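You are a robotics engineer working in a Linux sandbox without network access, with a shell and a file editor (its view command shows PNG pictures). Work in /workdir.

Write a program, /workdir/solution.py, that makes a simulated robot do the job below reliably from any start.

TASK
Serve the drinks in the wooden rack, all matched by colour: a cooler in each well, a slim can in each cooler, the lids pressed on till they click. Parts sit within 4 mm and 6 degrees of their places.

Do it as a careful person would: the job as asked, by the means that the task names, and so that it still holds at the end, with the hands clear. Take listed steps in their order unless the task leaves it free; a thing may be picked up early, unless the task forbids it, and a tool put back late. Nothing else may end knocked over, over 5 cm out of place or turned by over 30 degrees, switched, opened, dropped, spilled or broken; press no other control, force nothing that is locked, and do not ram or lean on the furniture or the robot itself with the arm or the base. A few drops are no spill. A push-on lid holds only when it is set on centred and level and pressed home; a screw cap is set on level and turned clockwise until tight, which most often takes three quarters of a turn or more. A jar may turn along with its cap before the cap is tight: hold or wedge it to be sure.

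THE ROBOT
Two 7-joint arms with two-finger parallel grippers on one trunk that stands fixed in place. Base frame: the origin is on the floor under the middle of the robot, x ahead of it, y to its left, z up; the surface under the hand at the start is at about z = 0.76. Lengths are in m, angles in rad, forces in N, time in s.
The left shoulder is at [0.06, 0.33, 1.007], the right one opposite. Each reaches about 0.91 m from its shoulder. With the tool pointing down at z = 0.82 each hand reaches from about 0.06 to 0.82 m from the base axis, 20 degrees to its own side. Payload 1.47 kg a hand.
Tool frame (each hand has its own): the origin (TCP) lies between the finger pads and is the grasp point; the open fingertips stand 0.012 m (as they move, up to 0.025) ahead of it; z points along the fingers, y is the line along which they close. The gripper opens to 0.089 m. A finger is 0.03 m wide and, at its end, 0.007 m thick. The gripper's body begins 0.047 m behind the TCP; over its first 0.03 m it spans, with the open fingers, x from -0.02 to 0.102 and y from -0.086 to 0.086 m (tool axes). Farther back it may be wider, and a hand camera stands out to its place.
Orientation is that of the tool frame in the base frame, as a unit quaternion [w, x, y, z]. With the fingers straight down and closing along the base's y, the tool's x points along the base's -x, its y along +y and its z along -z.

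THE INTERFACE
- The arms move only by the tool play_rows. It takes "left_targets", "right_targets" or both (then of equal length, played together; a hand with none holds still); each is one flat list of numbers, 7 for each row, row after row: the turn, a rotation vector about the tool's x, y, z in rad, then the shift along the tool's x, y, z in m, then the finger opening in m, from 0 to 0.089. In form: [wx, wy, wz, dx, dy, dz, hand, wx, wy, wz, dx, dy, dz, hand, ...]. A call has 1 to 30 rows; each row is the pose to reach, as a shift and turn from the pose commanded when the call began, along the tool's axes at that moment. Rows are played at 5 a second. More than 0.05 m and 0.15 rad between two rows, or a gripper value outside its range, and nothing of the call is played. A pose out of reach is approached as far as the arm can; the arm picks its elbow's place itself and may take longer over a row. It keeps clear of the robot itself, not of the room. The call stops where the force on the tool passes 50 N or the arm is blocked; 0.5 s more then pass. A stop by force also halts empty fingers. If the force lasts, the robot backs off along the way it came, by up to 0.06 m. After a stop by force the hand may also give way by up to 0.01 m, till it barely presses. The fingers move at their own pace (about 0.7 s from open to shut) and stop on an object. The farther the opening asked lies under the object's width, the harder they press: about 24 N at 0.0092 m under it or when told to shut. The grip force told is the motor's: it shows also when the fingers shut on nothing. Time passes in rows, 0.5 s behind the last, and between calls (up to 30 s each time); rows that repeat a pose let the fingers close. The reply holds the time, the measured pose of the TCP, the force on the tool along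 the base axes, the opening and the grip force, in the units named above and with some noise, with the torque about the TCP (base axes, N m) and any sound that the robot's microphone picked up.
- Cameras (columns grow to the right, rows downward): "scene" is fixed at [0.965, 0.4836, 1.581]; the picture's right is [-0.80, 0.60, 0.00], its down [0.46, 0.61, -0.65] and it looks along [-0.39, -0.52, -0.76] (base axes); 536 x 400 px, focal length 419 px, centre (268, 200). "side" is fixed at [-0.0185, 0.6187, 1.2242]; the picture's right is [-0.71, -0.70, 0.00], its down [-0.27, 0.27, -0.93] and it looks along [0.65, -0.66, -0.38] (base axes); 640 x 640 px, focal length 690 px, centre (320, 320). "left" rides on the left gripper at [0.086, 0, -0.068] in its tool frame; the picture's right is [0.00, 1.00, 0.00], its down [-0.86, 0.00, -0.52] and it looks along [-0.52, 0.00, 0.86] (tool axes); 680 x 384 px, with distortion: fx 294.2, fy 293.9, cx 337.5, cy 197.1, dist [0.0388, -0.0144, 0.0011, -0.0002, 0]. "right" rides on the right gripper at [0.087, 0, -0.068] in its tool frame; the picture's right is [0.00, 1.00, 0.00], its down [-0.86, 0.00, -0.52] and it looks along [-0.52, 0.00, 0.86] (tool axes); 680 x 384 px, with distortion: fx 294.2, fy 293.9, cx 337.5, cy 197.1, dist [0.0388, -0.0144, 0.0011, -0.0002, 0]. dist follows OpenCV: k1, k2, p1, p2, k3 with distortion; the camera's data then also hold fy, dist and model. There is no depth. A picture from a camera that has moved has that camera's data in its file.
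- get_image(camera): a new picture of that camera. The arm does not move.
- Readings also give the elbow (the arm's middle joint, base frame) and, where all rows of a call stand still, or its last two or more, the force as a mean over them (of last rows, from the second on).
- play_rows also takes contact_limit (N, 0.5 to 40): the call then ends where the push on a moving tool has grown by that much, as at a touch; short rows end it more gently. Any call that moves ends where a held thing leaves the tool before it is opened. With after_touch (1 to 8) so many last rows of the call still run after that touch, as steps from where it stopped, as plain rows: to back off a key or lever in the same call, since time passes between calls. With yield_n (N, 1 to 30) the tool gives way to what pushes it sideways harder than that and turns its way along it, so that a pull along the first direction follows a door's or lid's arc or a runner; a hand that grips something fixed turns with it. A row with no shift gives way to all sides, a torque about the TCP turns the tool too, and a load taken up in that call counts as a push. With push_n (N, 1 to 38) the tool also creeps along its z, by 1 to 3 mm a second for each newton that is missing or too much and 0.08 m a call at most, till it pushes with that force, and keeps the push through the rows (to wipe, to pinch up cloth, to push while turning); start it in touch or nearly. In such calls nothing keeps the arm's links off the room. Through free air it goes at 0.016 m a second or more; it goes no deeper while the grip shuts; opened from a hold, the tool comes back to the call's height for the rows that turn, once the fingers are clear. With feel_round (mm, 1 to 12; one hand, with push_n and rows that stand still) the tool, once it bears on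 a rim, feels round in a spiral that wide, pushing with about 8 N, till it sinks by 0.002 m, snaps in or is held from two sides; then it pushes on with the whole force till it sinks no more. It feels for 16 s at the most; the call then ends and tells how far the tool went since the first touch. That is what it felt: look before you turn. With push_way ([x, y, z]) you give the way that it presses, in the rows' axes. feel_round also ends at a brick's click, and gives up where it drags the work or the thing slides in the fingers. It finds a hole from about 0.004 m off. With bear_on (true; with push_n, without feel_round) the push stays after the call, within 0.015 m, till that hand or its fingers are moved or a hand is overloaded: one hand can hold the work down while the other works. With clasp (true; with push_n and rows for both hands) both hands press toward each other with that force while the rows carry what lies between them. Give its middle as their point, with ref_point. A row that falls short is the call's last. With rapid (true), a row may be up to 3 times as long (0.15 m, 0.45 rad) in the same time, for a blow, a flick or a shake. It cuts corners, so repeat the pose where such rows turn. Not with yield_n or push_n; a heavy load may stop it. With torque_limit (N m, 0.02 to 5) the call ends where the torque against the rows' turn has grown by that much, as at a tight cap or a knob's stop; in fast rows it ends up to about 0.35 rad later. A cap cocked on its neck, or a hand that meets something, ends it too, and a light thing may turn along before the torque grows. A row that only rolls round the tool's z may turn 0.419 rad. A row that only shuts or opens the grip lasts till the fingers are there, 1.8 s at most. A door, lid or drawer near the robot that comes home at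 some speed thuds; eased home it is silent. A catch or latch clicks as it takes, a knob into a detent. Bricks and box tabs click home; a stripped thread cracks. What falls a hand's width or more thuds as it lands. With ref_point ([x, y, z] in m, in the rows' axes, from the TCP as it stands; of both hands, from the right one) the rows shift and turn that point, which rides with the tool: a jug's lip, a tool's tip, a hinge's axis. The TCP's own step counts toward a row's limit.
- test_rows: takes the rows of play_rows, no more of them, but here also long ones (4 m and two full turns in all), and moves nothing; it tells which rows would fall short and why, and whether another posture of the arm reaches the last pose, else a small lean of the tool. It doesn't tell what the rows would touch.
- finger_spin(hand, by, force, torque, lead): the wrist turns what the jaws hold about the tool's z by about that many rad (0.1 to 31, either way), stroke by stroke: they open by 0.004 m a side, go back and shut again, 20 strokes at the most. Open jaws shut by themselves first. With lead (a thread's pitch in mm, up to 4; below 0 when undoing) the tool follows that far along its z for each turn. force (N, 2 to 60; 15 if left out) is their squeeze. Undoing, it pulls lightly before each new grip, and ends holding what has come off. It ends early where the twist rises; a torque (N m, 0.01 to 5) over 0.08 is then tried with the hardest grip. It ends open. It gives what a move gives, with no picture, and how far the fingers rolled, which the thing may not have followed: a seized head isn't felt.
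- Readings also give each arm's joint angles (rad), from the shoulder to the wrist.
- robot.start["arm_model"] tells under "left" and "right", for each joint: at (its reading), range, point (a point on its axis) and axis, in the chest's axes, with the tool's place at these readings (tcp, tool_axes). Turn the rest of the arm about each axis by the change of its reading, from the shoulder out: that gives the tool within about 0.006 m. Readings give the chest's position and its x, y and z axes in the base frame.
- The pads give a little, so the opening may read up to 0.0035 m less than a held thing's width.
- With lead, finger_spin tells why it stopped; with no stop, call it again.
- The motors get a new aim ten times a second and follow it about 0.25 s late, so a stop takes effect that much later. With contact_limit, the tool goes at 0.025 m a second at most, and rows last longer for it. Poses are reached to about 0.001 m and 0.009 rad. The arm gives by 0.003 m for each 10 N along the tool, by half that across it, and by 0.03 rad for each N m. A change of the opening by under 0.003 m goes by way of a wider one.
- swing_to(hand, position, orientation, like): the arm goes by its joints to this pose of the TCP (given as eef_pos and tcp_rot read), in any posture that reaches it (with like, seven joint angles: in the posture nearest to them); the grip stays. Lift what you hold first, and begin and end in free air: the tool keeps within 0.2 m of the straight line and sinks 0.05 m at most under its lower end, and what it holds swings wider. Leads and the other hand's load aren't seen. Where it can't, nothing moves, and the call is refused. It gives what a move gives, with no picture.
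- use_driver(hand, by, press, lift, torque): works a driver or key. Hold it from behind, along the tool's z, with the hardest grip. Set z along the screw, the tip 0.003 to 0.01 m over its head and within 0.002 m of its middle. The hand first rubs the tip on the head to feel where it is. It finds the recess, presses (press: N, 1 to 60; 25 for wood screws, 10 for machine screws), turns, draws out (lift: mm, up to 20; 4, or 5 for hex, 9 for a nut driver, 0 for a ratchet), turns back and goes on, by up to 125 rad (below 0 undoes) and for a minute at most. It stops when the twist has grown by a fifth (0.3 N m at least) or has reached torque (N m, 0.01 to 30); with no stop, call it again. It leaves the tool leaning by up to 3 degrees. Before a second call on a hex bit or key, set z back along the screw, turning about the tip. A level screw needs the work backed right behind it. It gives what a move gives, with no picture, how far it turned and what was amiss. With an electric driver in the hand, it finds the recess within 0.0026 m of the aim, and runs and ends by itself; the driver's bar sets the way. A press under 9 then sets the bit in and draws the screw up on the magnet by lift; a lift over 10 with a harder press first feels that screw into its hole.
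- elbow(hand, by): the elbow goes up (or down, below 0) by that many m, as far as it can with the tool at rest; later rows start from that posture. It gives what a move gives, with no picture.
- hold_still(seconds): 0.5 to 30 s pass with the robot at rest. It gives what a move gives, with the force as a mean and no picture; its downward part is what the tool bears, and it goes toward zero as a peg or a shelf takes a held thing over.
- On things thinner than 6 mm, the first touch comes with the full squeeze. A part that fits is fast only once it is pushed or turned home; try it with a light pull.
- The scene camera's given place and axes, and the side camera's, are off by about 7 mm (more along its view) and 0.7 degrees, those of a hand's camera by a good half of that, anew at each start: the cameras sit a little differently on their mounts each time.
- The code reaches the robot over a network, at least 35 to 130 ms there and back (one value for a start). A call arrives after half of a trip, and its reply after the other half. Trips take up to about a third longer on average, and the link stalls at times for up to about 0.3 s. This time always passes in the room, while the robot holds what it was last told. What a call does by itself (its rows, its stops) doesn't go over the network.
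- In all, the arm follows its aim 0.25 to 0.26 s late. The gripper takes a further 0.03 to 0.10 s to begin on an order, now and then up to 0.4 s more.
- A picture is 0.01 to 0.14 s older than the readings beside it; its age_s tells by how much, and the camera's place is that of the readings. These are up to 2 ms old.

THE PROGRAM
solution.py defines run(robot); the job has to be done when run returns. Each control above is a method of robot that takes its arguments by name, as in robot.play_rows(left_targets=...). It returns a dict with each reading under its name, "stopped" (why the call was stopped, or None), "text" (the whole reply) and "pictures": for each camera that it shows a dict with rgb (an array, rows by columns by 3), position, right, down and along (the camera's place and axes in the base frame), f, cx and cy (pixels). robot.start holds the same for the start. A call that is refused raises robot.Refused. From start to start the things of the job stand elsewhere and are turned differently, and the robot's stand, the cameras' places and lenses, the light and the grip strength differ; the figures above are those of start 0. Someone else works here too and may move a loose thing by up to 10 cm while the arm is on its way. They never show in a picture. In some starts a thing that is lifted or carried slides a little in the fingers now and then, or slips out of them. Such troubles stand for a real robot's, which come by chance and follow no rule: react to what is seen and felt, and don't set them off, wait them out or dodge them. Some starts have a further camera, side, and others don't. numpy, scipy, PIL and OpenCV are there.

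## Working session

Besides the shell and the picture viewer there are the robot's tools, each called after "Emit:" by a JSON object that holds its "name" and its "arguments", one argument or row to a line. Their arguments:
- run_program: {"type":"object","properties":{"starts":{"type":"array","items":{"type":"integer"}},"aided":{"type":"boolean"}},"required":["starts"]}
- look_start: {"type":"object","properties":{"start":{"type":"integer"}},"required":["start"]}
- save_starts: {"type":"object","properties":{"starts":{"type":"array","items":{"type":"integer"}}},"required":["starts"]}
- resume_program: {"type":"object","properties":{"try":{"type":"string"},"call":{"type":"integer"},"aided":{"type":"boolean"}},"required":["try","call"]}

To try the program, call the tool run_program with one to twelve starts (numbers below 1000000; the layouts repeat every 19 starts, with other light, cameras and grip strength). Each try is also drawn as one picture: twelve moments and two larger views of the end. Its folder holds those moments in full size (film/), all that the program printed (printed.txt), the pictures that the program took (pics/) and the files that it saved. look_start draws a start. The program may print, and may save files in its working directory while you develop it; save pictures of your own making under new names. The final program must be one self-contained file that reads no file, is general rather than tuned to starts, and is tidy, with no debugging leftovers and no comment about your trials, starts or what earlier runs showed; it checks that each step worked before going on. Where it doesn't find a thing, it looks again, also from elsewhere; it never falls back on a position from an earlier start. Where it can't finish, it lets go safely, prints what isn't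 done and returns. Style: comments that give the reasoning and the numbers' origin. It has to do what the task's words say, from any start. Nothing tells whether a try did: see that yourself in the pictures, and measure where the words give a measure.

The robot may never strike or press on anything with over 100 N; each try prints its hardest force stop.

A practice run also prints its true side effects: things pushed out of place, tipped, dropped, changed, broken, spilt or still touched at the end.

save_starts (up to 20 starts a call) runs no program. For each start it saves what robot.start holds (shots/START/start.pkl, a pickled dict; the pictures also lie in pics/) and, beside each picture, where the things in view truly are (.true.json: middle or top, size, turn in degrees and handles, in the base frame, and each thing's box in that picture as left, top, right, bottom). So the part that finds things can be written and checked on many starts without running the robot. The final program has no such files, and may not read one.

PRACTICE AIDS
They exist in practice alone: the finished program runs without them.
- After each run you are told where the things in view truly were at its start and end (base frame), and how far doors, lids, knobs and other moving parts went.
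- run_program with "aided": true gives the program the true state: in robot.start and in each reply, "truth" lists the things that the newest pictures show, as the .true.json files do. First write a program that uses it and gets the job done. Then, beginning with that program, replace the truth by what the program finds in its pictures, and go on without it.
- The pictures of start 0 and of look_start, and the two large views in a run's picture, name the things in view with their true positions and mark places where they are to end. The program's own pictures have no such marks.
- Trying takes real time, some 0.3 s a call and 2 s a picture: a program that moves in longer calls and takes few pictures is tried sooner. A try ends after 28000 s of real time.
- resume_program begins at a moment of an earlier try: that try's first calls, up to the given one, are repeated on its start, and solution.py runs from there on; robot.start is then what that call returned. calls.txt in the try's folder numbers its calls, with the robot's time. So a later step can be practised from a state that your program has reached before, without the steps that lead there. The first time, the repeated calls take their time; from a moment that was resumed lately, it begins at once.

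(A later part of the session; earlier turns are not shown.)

View /workdir/dev/m0.png

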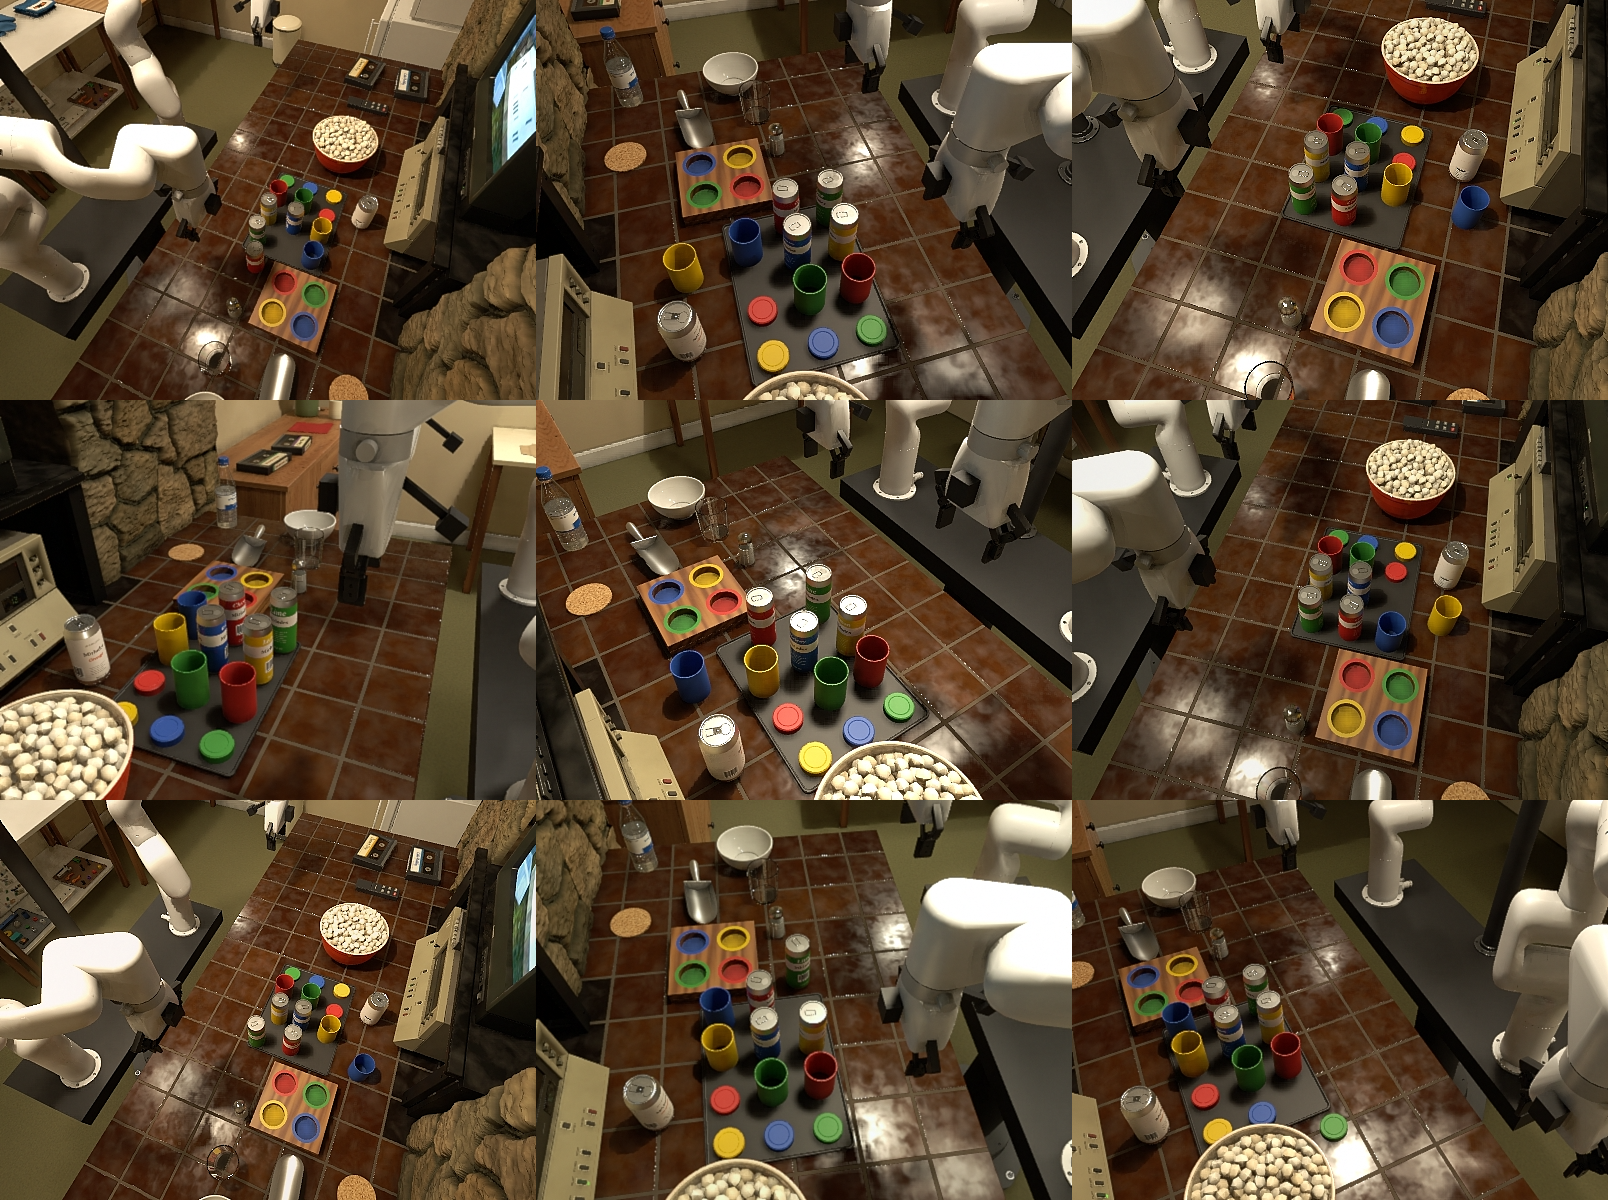

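View /workdir/dev/m1.png

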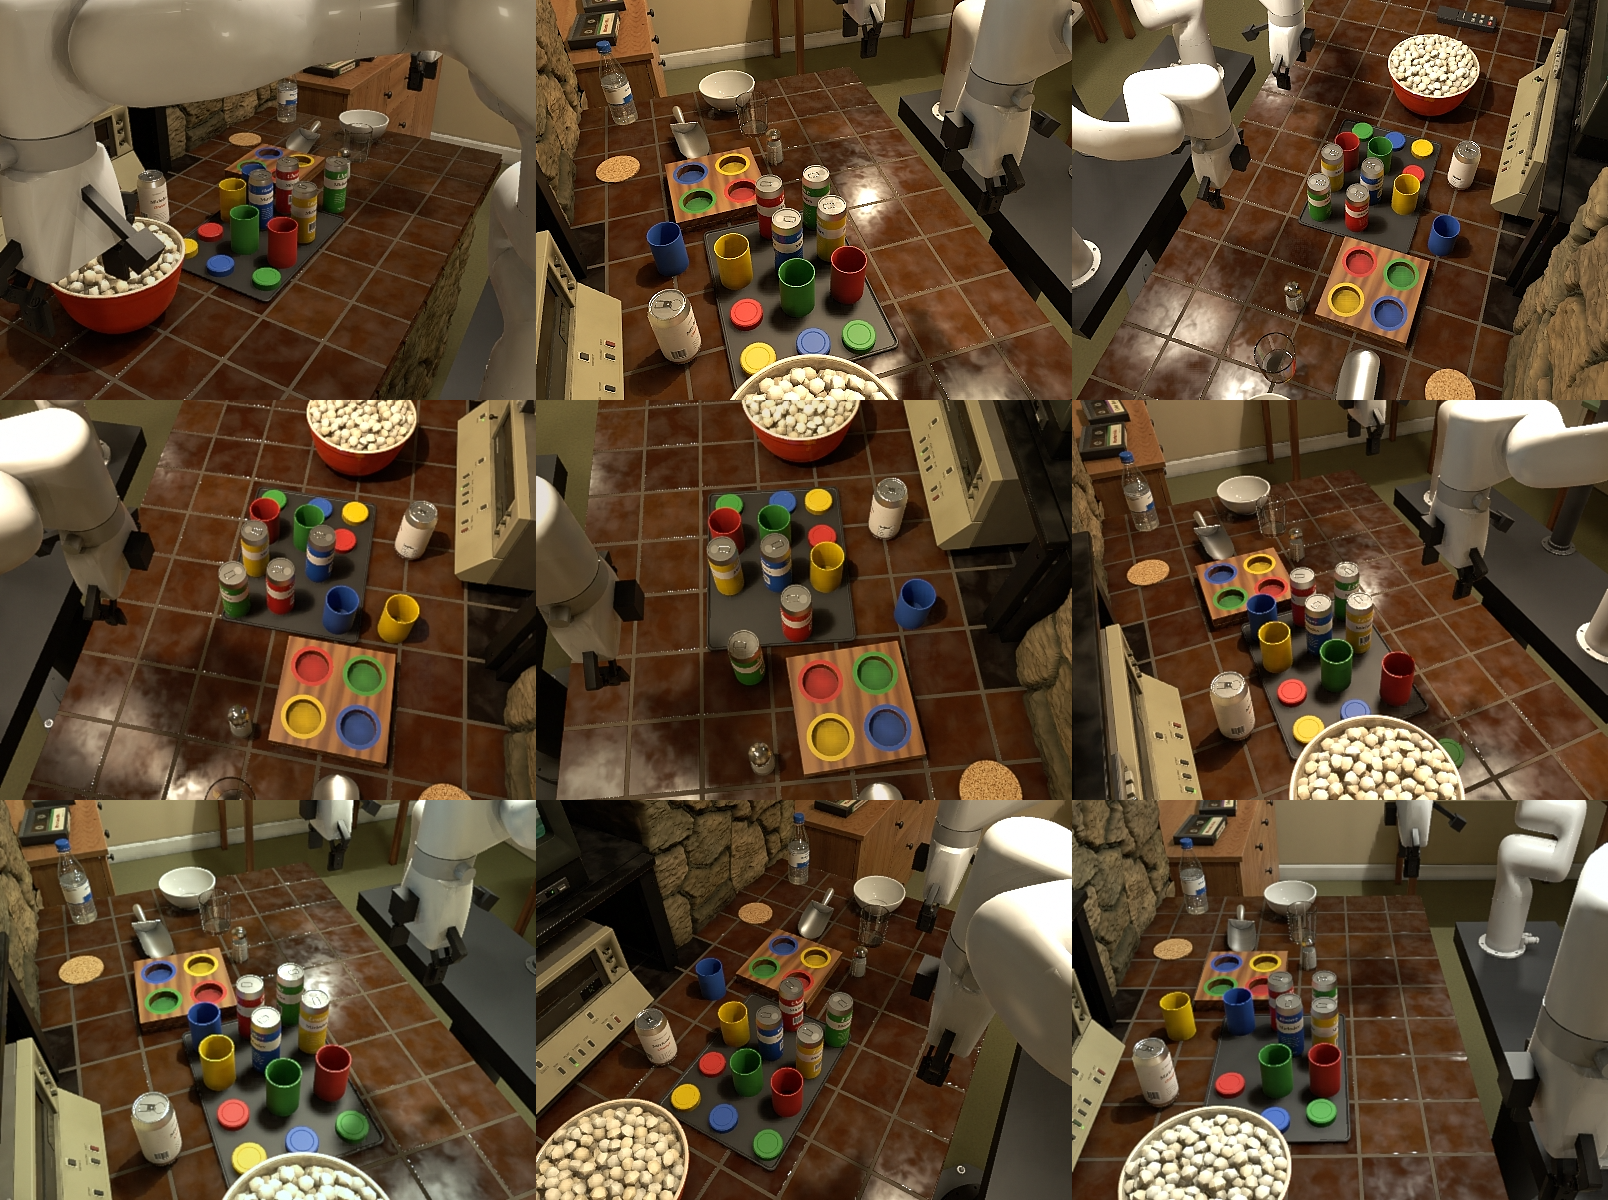

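```bash
cd /workdir; python3 -c "
from PIL import Image
import pickle
for s in range(19):
    st=pickle.load(open(f'shots/{s}/start.pkl','rb'))
    print(s,{k:(v['rgb'].shape, v['f'], v['position'].round(2).tolist()) for k,v in st['pictures'].items() if k in('side','scene')}, [ (st['pictures'][k]['f'],st['pictures'][k]['cx'],st['pictures'][k]['cy']) for k in ('left','right')])
im=Image.open('shots/0/pics/000_side.png').crop((0,250,480,560)).resize((1440,930),Image.LANCZOS); im.save('dev/a.png')
im=Image.open('shots/0/pics/000_left.png').resize((1360,768),Image.LANCZOS); im.save('dev/b.png')
"
```

```text
0 {'scene': ((400, 536, 3), 418.8, [0.96, 0.48, 1.58]), 'side': ((640, 640, 3), 690.4, [-0.02, 0.62, 1.22])} [(294.2, 337.5, 197.1), (294.2, 337.5, 197.1)]
1 {'scene': ((400, 536, 3), 310.2, [0.78, -0.39, 1.69]), 'side': ((640, 640, 3), 731.9, [-0.15, 0.76, 1.26])} [(294.2, 337.5, 197.1), (294.2, 337.5, 197.1)]
2 {'scene': ((400, 536, 3), 458.2, [0.75, 0.54, 1.58]), 'side': ((640, 640, 3), 879.2, [1.09, -0.99, 1.44])} [(294.2, 337.5, 197.1), (294.2, 337.5, 197.1)]
3 {'scene': ((400, 536, 3), 440.3, [0.76, -0.53, 1.63]), 'side': ((640, 640, 3), 691.7, [0.35, 0.7, 1.24])} [(294.2, 337.5, 197.1), (294.2, 337.5, 197.1)]
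4 {'scene': ((400, 536, 3), 476.0, [0.29, 0.84, 1.38]), 'side': ((640, 640, 3), 879.2, [-0.68, 1.0, 1.51])} [(294.2, 337.5, 197.1), (294.2, 337.5, 197.1)]
5 {'scene': ((400, 536, 3), 466.4, [0.93, 0.53, 1.53]), 'side': ((640, 640, 3), 732.7, [0.18, 0.72, 1.17])} [(294.2, 337.5, 197.1), (294.2, 337.5, 197.1)]
6 {'scene': ((400, 536, 3), 410.7, [0.73, -0.53, 1.63]), 'side': ((640, 640, 3), 879.2, [-0.02, 0.87, 1.38])} [(294.2, 337.5, 197.1), (294.2, 337.5, 197.1)]
7 {'scene': ((400, 536, 3), 323.2, [0.73, -0.39, 1.74]), 'side': ((640, 640, 3), 879.2, [-0.16, 1.17, 1.31])} [(294.2, 337.5, 197.1), (294.2, 337.5, 197.1)]
8 {'scene': ((400, 536, 3), 462.1, [0.63, 0.48, 1.63]), 'side': ((640, 640, 3), 879.2, [-0.24, 0.76, 1.33])} [(294.2, 337.5, 197.1), (294.2, 337.5, 197.1)]
9 {'scene': ((400, 536, 3), 507.7, [0.74, 0.77, 1.71]), 'side': ((640, 640, 3), 677.7, [0.9, -0.71, 1.27])} [(294.2, 337.5, 197.1), (294.2, 337.5, 197.1)]
10 {'scene': ((400, 536, 3), 549.5, [0.08, 0.93, 1.44]), 'side': ((640, 640, 3), 879.2, [0.95, -1.06, 1.49])} [(294.2, 337.5, 197.1), (294.2, 337.5, 197.1)]
11 {'scene': ((400, 536, 3), 481.3, [0.78, 0.64, 1.48]), 'side': ((640, 640, 3), 740.7, [0.01, 0.53, 1.24])} [(294.2, 337.5, 197.1), (294.2, 337.5, 197.1)]
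12 {'scene': ((400, 536, 3), 549.5, [0.85, -0.69, 1.89]), 'side': ((640, 640, 3), 723.6, [0.17, 0.67, 1.21])} [(294.2, 337.5, 197.1), (294.2, 337.5, 197.1)]
13 {'scene': ((400, 536, 3), 509.9, [0.71, -0.49, 1.67]), 'side': ((640, 640, 3), 879.2, [0.03, 0.95, 1.16])} [(294.2, 337.5, 197.1), (294.2, 337.5, 197.1)]
14 {'scene': ((400, 536, 3), 549.5, [0.65, -0.44, 1.72]), 'side': ((640, 640, 3), 879.2, [-0.13, 1.23, 1.14])} [(294.2, 337.5, 197.1), (294.2, 337.5, 197.1)]
15 {'scene': ((400, 536, 3), 477.3, [0.89, 0.75, 1.52]), 'side': ((640, 640, 3), 879.2, [-0.29, 0.91, 1.39])} [(294.2, 337.5, 197.1), (294.2, 337.5, 197.1)]
16 {'scene': ((400, 536, 3), 484.1, [0.83, 0.62, 1.49]), 'side': ((640, 640, 3), 785.7, [0.26, 0.74, 1.25])} [(294.2, 337.5, 197.1), (294.2, 337.5, 197.1)]
17 {'scene': ((400, 536, 3), 431.4, [0.35, 0.56, 1.57]), 'side': ((640, 640, 3), 879.2, [-0.03, 1.36, 1.58])} [(294.2, 337.5, 197.1), (294.2, 337.5, 197.1)]
18 {'scene': ((400, 536, 3), 549.5, [0.54, 0.95, 1.56]), 'side': ((640, 640, 3), 879.2, [-0.01, 0.88, 1.27])} [(294.2, 337.5, 197.1), (294.2, 337.5, 197.1)]
```

View /workdir/dev/a.png

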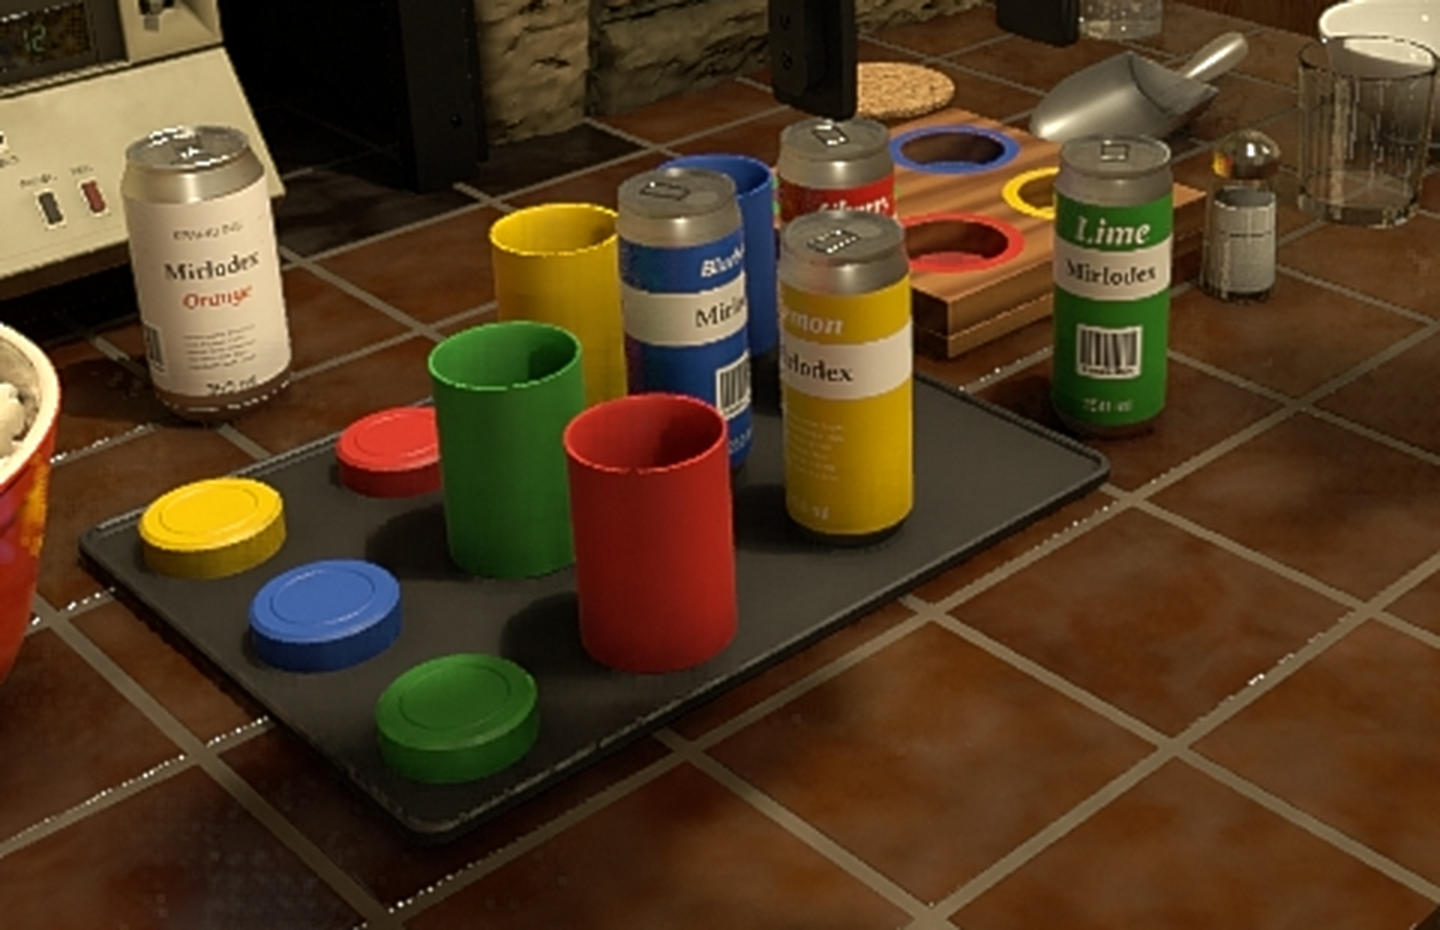

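View /workdir/dev/b.png

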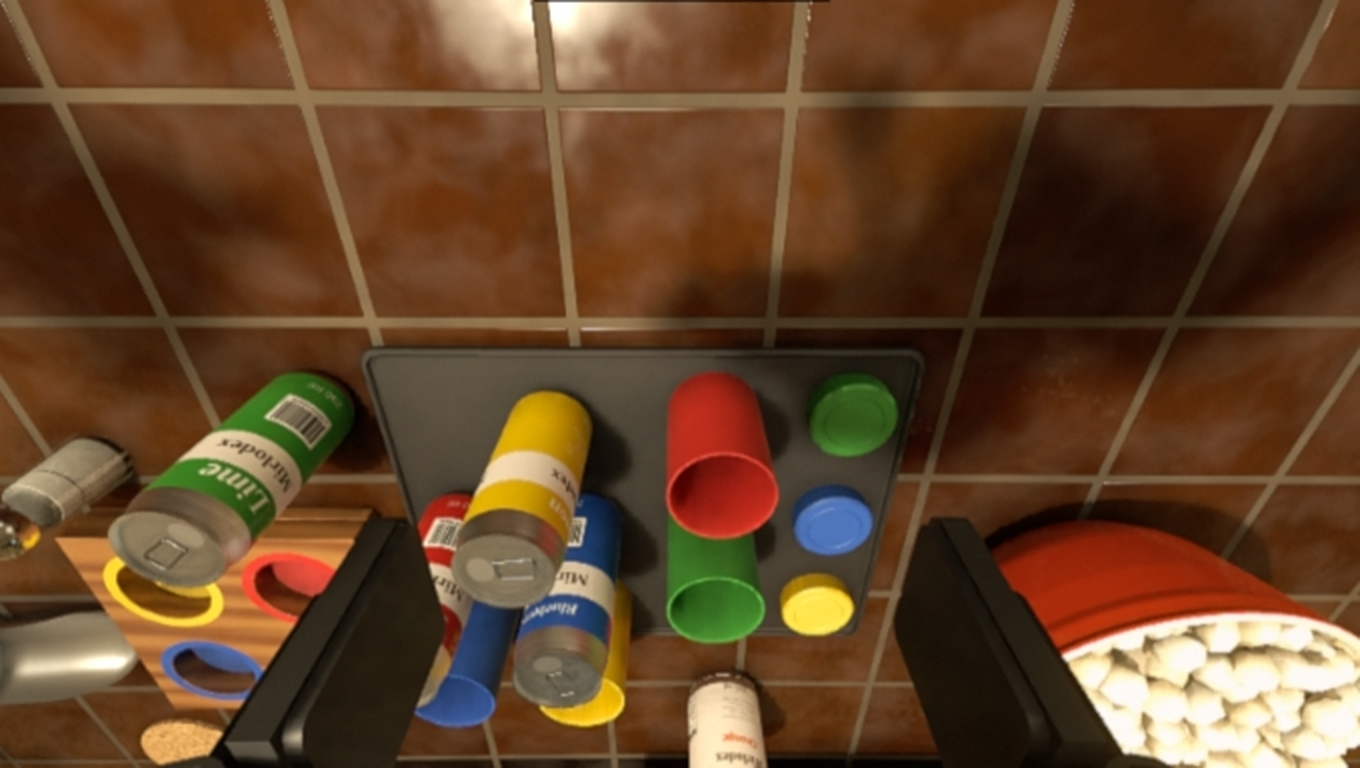

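```bash
cd /workdir; cat > dev/kin0.py <<'E'
import pickle, numpy as np
from scipy.spatial.transform import Rotation as Rot
np.set_printoptions(precision=4, suppress=True)
for s in (0,1,7):
  st=pickle.load(open(f'shots/{s}/start.pkl','rb'))
  for h in ('left','right'):
    m=st['arm_model'][h]
    at=np.array(m['at']);P=np.array(m['point']);A=np.array(m['axis'])
    # zero configuration
    R=np.eye(3);t=np.zeros(3);Ps=[];As=[]
    for i in range(7):
        Ps.append(R@P[i]+t);As.append(R@A[i])
        r=Rot.from_rotvec(-at[i]*A[i]/np.linalg.norm(A[i])).as_matrix()
        t=t+R@(P[i]-r@P[i]);R=R@r
    print(s,h);print(np.c_[Ps,As]);print(R@np.array(m['tcp'])+t, (R@np.array(m['tool_axes']).T).T.ravel())
E
python3 dev/kin0.py
```

```text
0 left
[[ 0.06    0.33    0.      0.      0.     -1.    ]
 [ 0.06    0.33    0.     -0.      1.      0.    ]
 [ 0.06    0.33    0.293   0.0001 -0.     -1.    ]
 [ 0.1125  0.33    0.293  -0.0001  1.      0.    ]
 [ 0.0351  0.33    0.6356 -0.      0.0001 -1.    ]
 [ 0.0351  0.33    0.6356 -0.0001  1.      0.0001]
 [-0.0409  0.33    0.7326 -0.0001  0.     -1.    ]]
[-0.0408  0.33    0.8824] [-1.     -0.0001  0.0001  0.0001 -1.     -0.      0.0001 -0.      1.    ]
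0 right
[[ 0.06   -0.33    0.      0.      0.      1.    ]
 [ 0.06   -0.33    0.     -0.      1.      0.    ]
 [ 0.0601 -0.33    0.293   0.      0.      1.    ]
 [ 0.1125 -0.33    0.293  -0.0001  0.9999 -0.0001]
 [ 0.0351 -0.33    0.6355  0.      0.0001  1.    ]
 [ 0.0351 -0.33    0.6355 -0.0001  1.     -0.    ]
 [-0.0409 -0.33    0.7325 -0.0001  0.0001  1.    ]]
[-0.0409 -0.33    0.8823] [-1.     -0.0001 -0.0001  0.0001 -1.      0.0001 -0.0001  0.0001  1.    ]
1 left
[[ 0.06    0.33    0.      0.      0.     -1.    ]
 [ 0.06    0.33    0.      0.      1.      0.    ]
 [ 0.06    0.33    0.293  -0.0001  0.     -1.    ]
 [ 0.1125  0.33    0.293   0.0001  1.      0.    ]
 [ 0.035   0.33    0.6355 -0.0001  0.     -1.    ]
 [ 0.035   0.33    0.6355  0.      1.0001  0.    ]
 [-0.041   0.33    0.7325  0.      0.0001 -1.    ]]
[-0.041   0.3301  0.8823] [-1.      0.     -0.     -0.     -1.     -0.0001 -0.     -0.0001  1.    ]
1 right
[[ 0.06   -0.33    0.      0.      0.      1.    ]
 [ 0.06   -0.33    0.      0.      1.      0.    ]
 [ 0.06   -0.33    0.293  -0.     -0.      1.    ]
 [ 0.1125 -0.33    0.293   0.0001  1.     -0.    ]
 [ 0.0349 -0.33    0.6355  0.      0.      1.    ]
 [ 0.0349 -0.33    0.6355 -0.      1.     -0.    ]
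 [-0.041  -0.33    0.7325 -0.      0.      1.    ]]
[-0.041  -0.33    0.8823] [-1.  0. -0. -0. -1.  0. -0.  0.  1.]
7 left
[[ 0.06    0.33    0.      0.      0.     -1.    ]
 [ 0.06    0.33    0.     -0.      1.      0.    ]
 [ 0.06    0.33    0.293   0.0001 -0.     -1.    ]
 [ 0.1125  0.33    0.293   0.0001  1.      0.    ]
 [ 0.035   0.33    0.6355  0.0001  0.     -1.    ]
 [ 0.035   0.33    0.6355  0.0001  1.      0.    ]
 [-0.0411  0.33    0.7325  0.      0.     -1.    ]]
[-0.0411  0.33    0.8823] [-1.      0.0003 -0.     -0.0003 -1.     -0.     -0.     -0.      1.    ]
7 right
[[ 0.06   -0.33    0.      0.      0.      1.    ]
 [ 0.06   -0.33    0.     -0.0001  1.      0.    ]
 [ 0.06   -0.33    0.293   0.     -0.      1.    ]
 [ 0.1125 -0.33    0.293  -0.0001  1.     -0.0001]
 [ 0.035  -0.33    0.6354 -0.      0.0001  1.    ]
 [ 0.035  -0.33    0.6354 -0.0001  1.     -0.0001]
 [-0.0411 -0.3299  0.7324 -0.      0.0001  1.    ]]
[-0.0412 -0.3298  0.8822] [-1.     -0.0002 -0.      0.0002 -1.      0.0001 -0.      0.0001  1.    ]
```

```bash
cd /workdir; cat > dev/lib0.py <<'E'
import numpy as np, pickle
from scipy.spatial.transform import Rotation as Rot
np.set_printoptions(precision=4, suppress=True, linewidth=200)
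def tool_rot(az, tilt):
    out=np.array([np.cos(az),np.sin(az),0.]); up=np.array([0,0,1.])
    z=np.sin(tilt)*out-np.cos(tilt)*up; x=np.cos(tilt)*out+np.sin(tilt)*up
    return np.column_stack([x,np.cross(z,x),z])
class Bot:
    def __init__(s,robot):
        s.r=robot; s.last=robot.start; s.grip={h:0.089 for h in('left','right')}; s.log=[]
    def pose(s,h):
        q=s.last[h+'_tcp_rot']
        return np.array(s.last[h+'_eef_pos']),Rot.from_quat([q[1],q[2],q[3],q[0]]).as_matrix()
    def rows(s,h,p,R,g=None,step=0.03,turn=0.12,hold=0):
        p0,R0=s.pose(h); g=s.grip[h] if g is None else g
        w=Rot.from_matrix(R0.T@R).as_rotvec(); d=R0.T@(np.array(p)-p0)
        n=max(1,int(np.ceil(max(np.linalg.norm(d)/step,np.linalg.norm(w)/turn))))
        return [list(w*k/n)+list(d*k/n)+[g] for k in list(range(1,n+1))+[n]*hold]
    def move(s,h,p,R,g=None,step=0.03,turn=0.12,hold=0,**kw):
        if g is not None: s.grip[h]=g
        while True:
            rows=s.rows(h,p,R,g,step,turn,hold)
            r=s.r.play_rows(**{h+'_targets':[float(v) for row in rows[:30] for v in row]},**kw)
            s.last=r
            if len(rows)<=30 or r['stopped']: return r
    def swing(s,h,p,R,like=None):
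        q=Rot.from_matrix(R).as_quat()
        kw={} if like is None else {'like':[float(v) for v in like]}
        s.last=s.r.swing_to(hand=h,position=[float(v) for v in p],orientation=[float(q[i]) for i in (3,0,1,2)],**kw); return s.last
    def test(s,h,p,R):
        return s.r.test_rows(**{h+'_targets':[float(v) for row in s.rows(h,p,R)[:30] for v in row]})
    def pic(s,cam,tag=''):
        r=s.r.get_image(camera=cam)
        s.log.append((tag,cam,r,{k:v for k,v in s.last.items() if k not in('pictures',)}))
        return r
    def save(s): pickle.dump(s.log,open('log.pkl','wb'))
E
cat dev/lib0.py > solution.py; cat >> solution.py <<'E'
def run(robot):
    b=Bot(robot)
    print([m for m in dir(robot) if not m.startswith('_')])
    r=b.pic('scene'); print(r.keys()); print(r['text'])
    p,R=b.pose('right')
    print(b.test('right',p,tool_rot(0.4,0.0)))
    r=b.move('right',p,tool_rot(np.pi/2,0.0)); print(r['text'], r['pictures'].keys())
    r=b.move('right',[0.5,-0.2,1.08],tool_rot(0.3,np.radians(31))); print(r['text'])
    r=b.move('left',[0.42,0.35,1.1],tool_rot(-np.pi/2,0.0)); print(r['text'])
    r=b.move('left',[0.5,0.35,1.08],tool_rot(0,np.radians(31))); print(r['text'])
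    for c in ('scene','side','left','right'): b.pic(c)
    for t in (0,20,30,40,45,50,60):
        lo,hi=0.6,0.92
        az=0.36
        for i in range(8):
            D=(lo+hi)/2
            r=b.test('right',[0.06+D*np.cos(az),-0.33+D*np.sin(az),0.845],tool_rot(az,np.radians(t)))
            if i==0 or i==7: print(t,D,{k:v for k,v in r.items() if k!='pictures'})
            txt=r['text']
            if 'short' in txt and 'no row' not in txt.lower(): hi=D
            else: lo=D
        print('tilt',t,lo)
    r=b.move('right',[0.70,-0.17,0.98],tool_rot(0.2,np.radians(31))); print(r['text'])
    for c in ('scene','side','right'): b.pic(c)
    b.save()
E
```

```text
(no output)
```

Emit:
{"name": "run_program", "arguments": {
  "starts": [3],
  "aided": true
}}

```text
start 3: the program ran to its end; ended at 20 s after 70 calls; force stops 0; side effects: none; picture: runs/002_start3/film.png
truly, at the start (base frame, m): drinks rack middle [0.739, -0.232, 0.777], turned -91.0 degrees; red can cooler middle [0.54, 0.116, 0.809], turned -91.0 degrees; slim red can middle [0.627, -0.066, 0.832], turned -111.0 degrees; yellow can cooler middle [0.721, 0.021, 0.809], turned -91.0 degrees; slim yellow can middle [0.537, 0.026, 0.832], turned -97.0 degrees; green can cooler middle [0.632, 0.114, 0.809], turned -91.0 degrees; slim green can middle [0.535, -0.064, 0.832], turned -83.0 degrees; blue can cooler middle [0.887, 0.012, 0.804], turned 170.0 degrees; slim blue can middle [0.629, 0.024, 0.832], turned -69.0 degrees; red can lid middle [0.724, 0.111, 0.773], turned -91.0 degrees; yellow can lid middle [0.726, 0.201, 0.773], turned -91.0 degrees; green can lid middle [0.542, 0.206, 0.773], turned -91.0 degrees; blue can lid middle [0.634, 0.204, 0.773],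 turned -91.0 degrees; salt shaker middle [0.59, -0.31, 0.804], turned -90.0 degrees; serving tray middle [0.631, 0.069, 0.764], turned -91.0 degrees; tumbler middle [0.61, -0.45, 0.806], turned -90.0 degrees
truly, at the end (base frame, m): drinks rack middle [0.739, -0.232, 0.777], turned -91.0 degrees; red can cooler middle [0.54, 0.116, 0.809], turned -91.0 degrees; slim red can middle [0.627, -0.066, 0.832], turned -111.0 degrees; yellow can cooler middle [0.721, 0.021, 0.809], turned -91.0 degrees; slim yellow can middle [0.537, 0.026, 0.832], turned -97.0 degrees; green can cooler middle [0.632, 0.114, 0.809], turned -91.0 degrees; slim green can middle [0.535, -0.064, 0.832], turned -83.0 degrees; blue can cooler middle [0.887, 0.012, 0.804], turned 170.0 degrees; slim blue can middle [0.629, 0.024, 0.832], turned -69.0 degrees; red can lid middle [0.724, 0.111, 0.773], turned -91.0 degrees; yellow can lid middle [0.726, 0.201, 0.773], turned -91.0 degrees; green can lid middle [0.542, 0.206, 0.773], turned -91.0 degrees; blue can lid middle [0.634, 0.204, 0.773], turned -91.0 degrees; salt shaker middle [0.59, -0.31, 0.804], turned -90.0 degrees; serving tray middle [0.631, 0.069, 0.764], turned -91.0 degrees; popcorn bowl middle [0.715, 0.387, 0.825], turned -90.0 degrees
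0.832], 'size': [0.053, 0.053, 0.134], 'yaw': -97.0, 'tilt': 0, 'foot_top_z': [0.765, 0.899]}, {'name': 'green can cooler', 'centre': [0.632, 0.114, 0.809], 'size': [0.061, 0.061, 0.088], 'yaw': -91.0, 'tilt': 0, 'foot_top_z': [0.765, 0.853]}, {'name': 'slim green can', 'centre': [0.535, -0.064, 0.832], 'size': [0.053, 0.053, 0.134], 'yaw': -83.0, 'tilt': 0, 'foot_top_z': [0.765, 0.899]}, {'name': 'blue can cooler', 'centre': [0.887, 0.012, 0.804], 'size': [0.061, 0.061, 0.088], 'yaw': 170.0, 'tilt': 0, 'foot_top_z': [0.76, 0.848]}, {'name': 'slim blue can', 'centre': [0.629, 0.024, 0.832], 'size': [0.053, 0.053, 0.134], 'yaw': -69.0, 'tilt': 0, 'foot_top_z': [0.765, 0.899]}, {'name': 'red can lid', 'centre': [0.724, 0.111, 0.773], 'size': [0.056, 0.056, 0.016], 'yaw': -91.0, 'tilt': 0, 'foot_top_z': [0.765, 0.781]}, {'name': 'yellow can lid', 'centre': [0.726, 0.201, 0.773], 'size': [0.056, 0.056, 0.016], 'yaw': -91.0, 'tilt': 0, 'foot_top_z': [0.765, 0.781]}, {'name': 'green can lid', 'centre': [0.542, 0.206, 0.773], 'size': [0.056, 0.056, 0.016], 'yaw': -91.0, 'tilt': 0, 'foot_top_z': [0.765, 0.781]}, {'name': 'blue can lid', 'centre': [0.634, 0.204, 0.773], 'size': [0.056, 0.056, 0.016], 'yaw': -91.0, 'tilt': 0, 'foot_top_z': [0.765, 0.781]}, {'name': 'salt shaker', 'centre': [0.59, -0.31, 0.804], 'size': [0.042, 0.042, 0.088], 'yaw': -90.0, 'tilt': 0, 'foot_top_z': [0.76, 0.848]}, {'name': 'popcorn bowl', 'centre': [0.715, 0.387, 0.825], 'size': [0.24, 0.24, 0.129], 'yaw': -90.0, 'tilt': 0, 'foot_top_z': [0.76, 0.889]}, {'name': 'tumbler', 'centre': [0.61, -0.45, 0.806], 'size': [0.08, 0.078, 0.092], 'yaw': -90.0, 'tilt': 0, 'foot_top_z': [0.76, 0.852]}]}
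tilt 60 0.89375
time_s: 19.4
left_eef_pos: [0.502, 0.3489, 1.0797]
left_tcp_rot: [0.004, 0.964, -0.003, 0.266]
left_force: [-0.4, 0.4, -0.7]
left_moment: [-0.01, 0.0, 0.0]
left_grip_width: 0.0889
left_finger_force: 0.0
left_joint angles: [0.319, -0.545, -0.323, 2.403, -0.229, 0.726, 0.119]
left_elbow: [-0.0383, 0.381, 1.2821]
right_eef_pos: [0.6992, -0.171, 0.9787]
right_tcp_rot: [-0.026, 0.959, 0.096, 0.265]
right_force: [-0.3, -0.4, 0.6]
right_moment: [0.02, 0.07, 0.04]
right_grip_width: 0.0887
right_finger_force: 0.0
right_joint angles: [0.654, 0.33, -0.44, 1.838, 0.218, 0.471, -0.093]
right_elbow: [0.185, -0.2621, 1.2711]
right joints allow a turn about the tool's z of: [3.665, -3.665]
chest position: [-0.0001, 0.0001, 1.007]
chest axes: [[1.0, 0.0, 0.0001], [0.0, 1.0, 0.0], [-0.0001, 0.0, 1.0]]
```

```bash
cd /workdir; ls runs/002_start3 runs/002_start3/*/; sed "s/'truth'.*//" runs/002_start3/printed.txt | cut -c1-900 | head -150; head -20 runs/002_start3/calls.txt | cut -c1-200
```

```text
runs/002_start3:
calls.txt
film
film.png
log.pkl
pics
printed.txt
solution.py

runs/002_start3/film/:
00_0s.png
01_0s.png
02_0s.png
03_6s.png
04_13s.png
05_13s.png
06_13s.png
07_13s.png
08_19s.png
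09_20s.png
10_20s.png
11_20s.png

runs/002_start3/pics/:
000_left.json
000_left.png
000_right.json
000_right.png
000_scene.json
000_scene.png
000_side.json
000_side.png
001_scene.json
001_scene.png
009_scene.json
009_scene.png
010_side.json
010_side.png
011_left.json
011_left.png
012_right.json
012_right.png
071_scene.json
071_scene.png
072_side.json
072_side.png
073_right.json
073_right.png
['Refused', 'start']
dict_keys(['stopped', 'text', 'taken', 
taken
{'stopped': None, 'text': 'every row is in reach', 'every row is in reach': '', 
time_s: 3.5
left_eef_pos: [0.4422, 0.1368, 1.0436]
left_tcp_rot: [0.0, 0.0, 1.0, 0.0]
left_force: [-0.1, -0.1, 0.1]
left_moment: [0.02, 0.02, -0.04]
left_grip_width: 0.0889
left_finger_force: 0.0
left_joint angles: [1.285, -0.239, -0.731, 2.004, -0.164, 1.321, -2.534]
left_elbow: [0.0847, 0.3709, 1.299]
right_eef_pos: [0.4125, -0.2077, 1.0718]
right_tcp_rot: [0.001, 0.709, 0.705, -0.002]
right_force: [0.0, 0.0, -0.2]
right_moment: [-0.02, -0.03, 0.02]
right_grip_width: 0.0887
right_finger_force: 0.0
right_joint angles: [1.016, -0.431, -0.543, 2.089, -0.222, 1.433, -1.019]
right_elbow: [0.0422, -0.4151, 1.2918]
right joints allow a turn about the tool's z of: [4.363, -2.967]
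chest position: [-0.0, 0.0001, 1.007]
chest axes: [[1.0, 0.0, 0.0], [0.0, 1.0, 0.0], [0.0, 0.0, 1.0]] dict_keys([])
time_s: 6.5
left_eef_pos: [0.4422, 0.1367, 1.0436]
left_tcp_rot: [0.0, 0.0, 1.0, 0.0]
left_force: [-0.6, 0.4, 0.0]
left_moment: [0.01, -0.01, 0.05]
left_grip_width: 0.0889
left_finger_force: 0.1
left_joint angles: [1.285, -0.239, -0.731, 2.004, -0.164, 1.321, -2.534]
left_elbow: [0.0847, 0.3709, 1.299]
right_eef_pos: [0.5014, -0.2009, 1.0811]
right_tcp_rot: [-0.042, 0.952, 0.147, 0.265]
right_force: [0.2, 0.2, -0.1]
right_moment: [0.07, -0.01, 0.02]
right_grip_width: 0.0887
right_finger_force: 0.1
right_joint angles: [0.658, -0.482, -0.33, 2.356, -0.239, 0.71, 0.154]
right_elbow: [-0.0014, -0.4001, 1.2894]
right joints allow a turn about the tool's z of: [3.84, -3.84]
chest position: [-0.0, -0.0, 1.007]
chest axes: [[1.0, 0.0, 0.0], [0.0, 1.0, 0.0001], [0.0, -0.0001, 1.0]]
time_s: 9.9
left_eef_pos: [0.4194, 0.3509, 1.1009]
left_tcp_rot: [-0.002, 0.708, -0.706, -0.001]
left_force: [0.6, -0.7, -0.8]
left_moment: [0.0, 0.03, -0.02]
left_grip_width: 0.0889
left_finger_force: 0.1
left_joint angles: [0.764, -0.511, -0.606, 2.035, -0.286, 1.539, -1.337]
left_elbow: [0.0051, 0.4252, 1.2843]
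right_eef_pos: [0.5013, -0.2009, 1.0812]
right_tcp_rot: [-0.043, 0.952, 0.148, 0.265]
right_force: [-0.1, 1.0, -0.4]
right_moment: [0.01, 0.0, 0.01]
right_grip_width: 0.0887
right_finger_force: 0.2
right_joint angles: [0.658, -0.482, -0.33, 2.358, -0.239, 0.709, 0.152]
right_elbow: [-0.0027, -0.4015, 1.2892]
left joints allow a turn about the tool's z of: [2.618, -4.712]
chest position: [-0.0, -0.0, 1.007]
chest axes: [[1.0, 0.0, 0.0], [0.0, 1.0, 0.0001], [0.0, -0.0001, 1.0]]
time_s: 13.2
left_eef_pos: [0.5021, 0.3493, 1.0798]
left_tcp_rot: [0.005, 0.964, -0.002, 0.266]
left_force: [0.3, -0.2, -0.9]
left_moment: [-0.02, 0.01, -0.02]
left_grip_width: 0.0889
left_finger_force: 0.1
left_joint angles: [0.319, -0.545, -0.323, 2.403, -0.229, 0.728, 0.12]
left_elbow: [-0.0383, 0.381, 1.2821]
right_eef_pos: [0.5013, -0.2007, 1.0813]
right_tcp_rot: [-0.042, 0.952, 0.148, 0.265]
right_force: [-0.1, 0.5, 0.1]
right_moment: [-0.03, 0.01, 0.04]
right_grip_width: 0.0887
right_finger_force: 0.0
right_joint angles: [0.658, -0.482, -0.33, 2.358, -0.239, 0.709, 0.152]
right_elbow: [-0.0027, -0.4015, 1.2892]
left joints allow a turn about the tool's z of: [3.84, -3.84]
chest position: [-0.0, 0.0002, 1.007]
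chest axes: [[1.0, 0.0, 0.0], [0.0, 1.0, -0.0001], [0.0, 0.0001, 1.0]]
0 0.76 {'stopped': None, 'text': 'right hand would fall short: row 12, 13 (row 12: the arm is stretched; short by 0.008 m and 0.017 rad; no clear posture reaches the last pose from here; it does with the tool turned by [0.175, -0.489, 0.0] rad about the base axes)', 'right hand would fall short': 'row 12, 13 (row 12: the arm is stretched; short by 0.008 m and 0.017 rad; no clear posture reaches the last pose from here; it does with the tool turned by [0.175, -0.489, 0.0] rad about the base axes)', 
0 0.7237499999999999 {'stopped': None, 'text': 'right hand would fall short: row 12 (row 12: the arm is stretched; short by 0.003 m and 0.0 rad; no clear posture reaches the last pose from here; it does with the tool turned by [0.087, -0.244, 0.0] rad about the base axes)', 'right hand would fall short': 'row 12 (row 12: the arm is stretched; short by 0.003 m and 0.0 rad; no clear posture reaches the last pose from here; it does with the tool turned by [0.087, -0.244, 0.0] rad about the base axes)', 
tilt 0 0.7224999999999999
20 0.76 {'stopped': None, 'text': 'every row is in reach', 'every row is in reach': '', 
20 0.8087500000000001 {'stopped': None, 'text': 'right hand would fall short: row 15 (row 15: the arm is stretched; short by 0.004 m and 0.0 rad; no clear posture reaches the last pose from here; it does with the tool turned by [0.454, -0.227, 0.122] rad about the base axes)', 'right hand would fall short': 'row 15 (row 15: the arm is stretched; short by 0.004 m and 0.0 rad; no clear posture reaches the last pose from here; it does with the tool turned by [0.454, -0.227, 0.122] rad about the base axes)', 
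tilt 20 0.8075000000000001
30 0.76 {'stopped': None, 'text': 'every row is in reach', 'every row is in reach': '', 
30 0.84125 {'stopped': None, 'text': 'right hand would fall short: row 16 (row 16: the arm is stretched; short by 0.004 m and 0.0 rad; no clear posture reaches the last pose from here; it does with the tool turned by [0.175, -0.489, 0.0] rad about the base axes)', 'right hand would fall short': 'row 16 (row 16: the arm is stretched; short by 0.004 m and 0.0 rad; no clear posture reaches the last pose from here; it does with the tool turned by [0.175, -0.489, 0.0] rad about the base axes)', 
tilt 30 0.8400000000000001
40 0.76 {'stopped': None, 'text': 'every row is in reach', 'every row is in reach': '', 
40 0.8687500000000001 {'stopped': None, 'text': 'right hand would fall short: row 16 (row 16: the arm is stretched; short by 0.004 m and 0.0 rad; no clear posture reaches the last pose from here)', 'right hand would fall short': 'row 16 (row 16: the arm is stretched; short by 0.004 m and 0.0 rad; no clear posture reaches the last pose from here)', 
tilt 40 0.8675000000000002
45 0.76 {'stopped': None, 'text': 'every row is in reach', 'every row is in reach': '', 
45 0.8787500000000001 {'stopped': None, 'text': 'right hand would fall short: row 17 (row 17: the arm is stretched; short by 0.004 m and 0.0 rad; no clear posture reaches the last pose from here)', 'right hand would fall short': 'row 17 (row 17: the arm is stretched; short by 0.004 m and 0.0 rad; no clear posture reaches the last pose from here)', 
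tilt 45 0.8775000000000002
50 0.76 {'stopped': None, 'text': 'every row is in reach', 'every row is in reach': '', 
50 0.8862500000000002 {'stopped': None, 'text': 'every row is in reach', 'every row is in reach': '', 
tilt 50 0.8862500000000002
60 0.76 {'stopped': None, 'text': 'every row is in reach', 'every row is in reach': '', 
60 0.89375 {'stopped': None, 'text': 'every row is in reach', 'every row is in reach': '', 
tilt 60 0.89375
time_s: 19.4
left_eef_pos: [0.502, 0.3489, 1.0797]
left_tcp_rot: [0.004, 0.964, -0.003, 0.266]
left_force: [-0.4, 0.4, -0.7]
left_moment: [-0.01, 0.0, 0.0]
left_grip_width: 0.0889
left_finger_force: 0.0
left_joint angles: [0.319, -0.545, -0.323, 2.403, -0.229, 0.726, 0.119]
left_elbow: [-0.0383, 0.381, 1.2821]
right_eef_pos: [0.6992, -0.171, 0.9787]
right_tcp_rot: [-0.026, 0.959, 0.096, 0.265]
right_force: [-0.3, -0.4, 0.6]
right_moment: [0.02, 0.07, 0.04]
right_grip_width: 0.0887
right_finger_force: 0.0
right_joint angles: [0.654, 0.33, -0.44, 1.838, 0.218, 0.471, -0.093]
right_elbow: [0.185, -0.2621, 1.2711]
right joints allow a turn about the tool's z of: [3.665, -3.665]
chest position: [-0.0001, 0.0001, 1.007]
chest axes: [[1.0, 0.0, 0.0001], [0.0, 1.0, 0.0], [-0.0001, 0.0, 1.0]]
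1 0.1 s get_image
2 0.2 s test_rows
3 3.5 s play_rows
4 6.5 s play_rows
5 9.9 s play_rows
6 13.2 s play_rows
7 13.3 s get_image
8 13.4 s get_image
9 13.5 s get_image
10 13.5 s get_image
11 13.6 s test_rows
12 13.7 s test_rows
13 13.8 s test_rows
14 13.8 s test_rows
15 13.9 s test_rows
16 13.9 s test_rows
17 14.0 s test_rows
18 14.1 s test_rows
19 14.1 s test_rows
20 14.2 s test_rows
```

View /workdir/runs/002_start3/film.png

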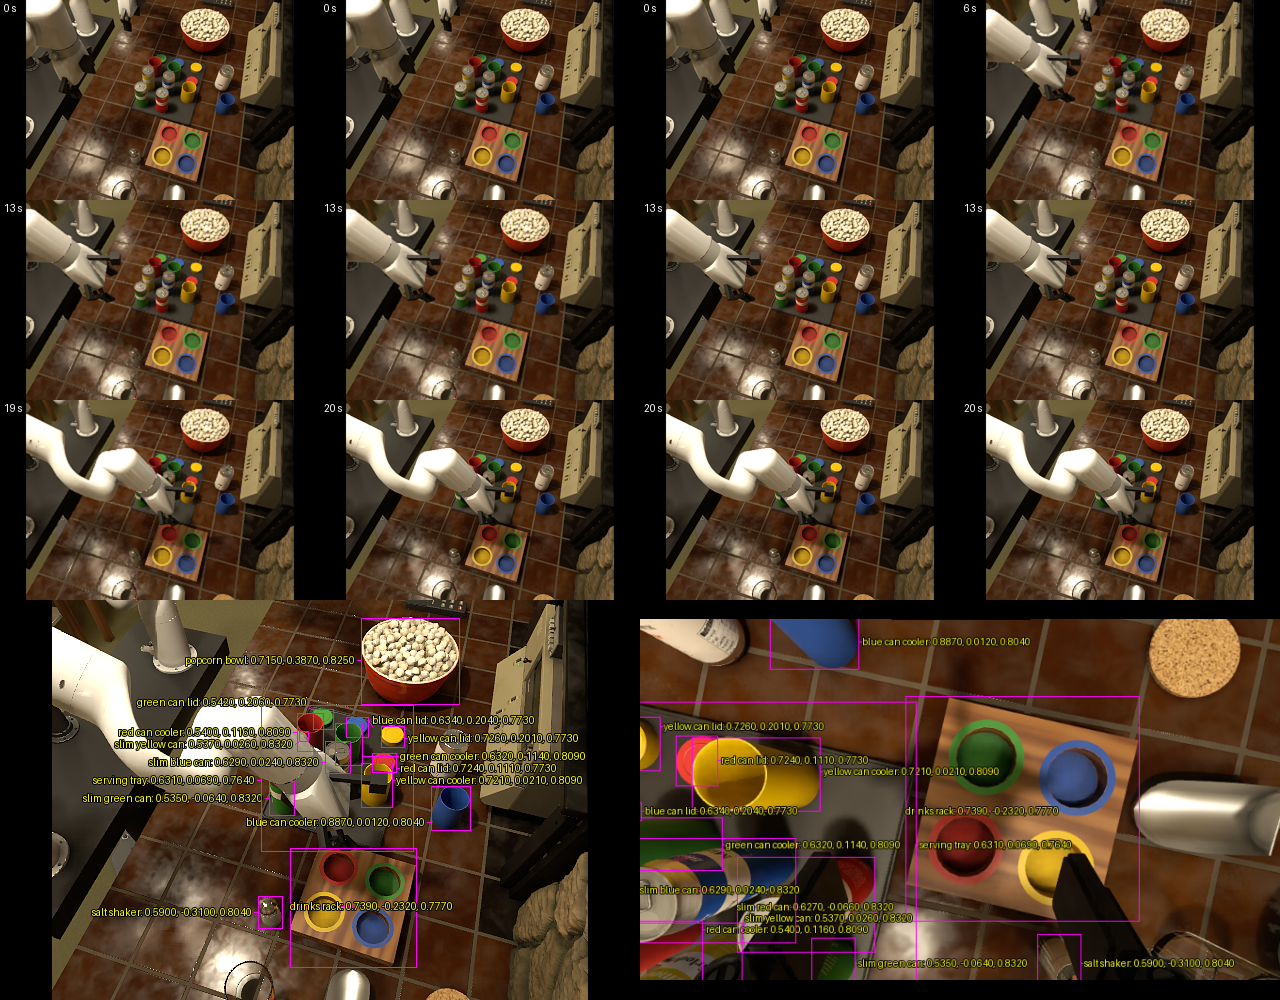

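```bash
cd /workdir; python3 -c "
from PIL import Image
d='runs/002_start3/pics/'
W=Image.new('RGB',(1360,768+640))
W.paste(Image.open(d+'073_right.png').resize((1360,768),Image.LANCZOS),(0,0))
W.paste(Image.open(d+'072_side.png'),(0,768));W.paste(Image.open(d+'010_side.png'),(680,768));W.save('dev/a.png')
"; cat runs/002_start3/pics/073_right.json
```

```text
{"position": [0.7376, -0.1622, 1.0803], "right": [0.1981, -0.9802, 0.0033], "down": [-0.9802, -0.1981, 0.0053], "along": [-0.0046, -0.0043, -1.0], "f": 294.2, "cx": 337.5, "cy": 197.1, "fy": 293.9, "dist": [0.0388, -0.0144, 0.0011, -0.0002, 0], "model": "radial", "age_s": 0.025}
```

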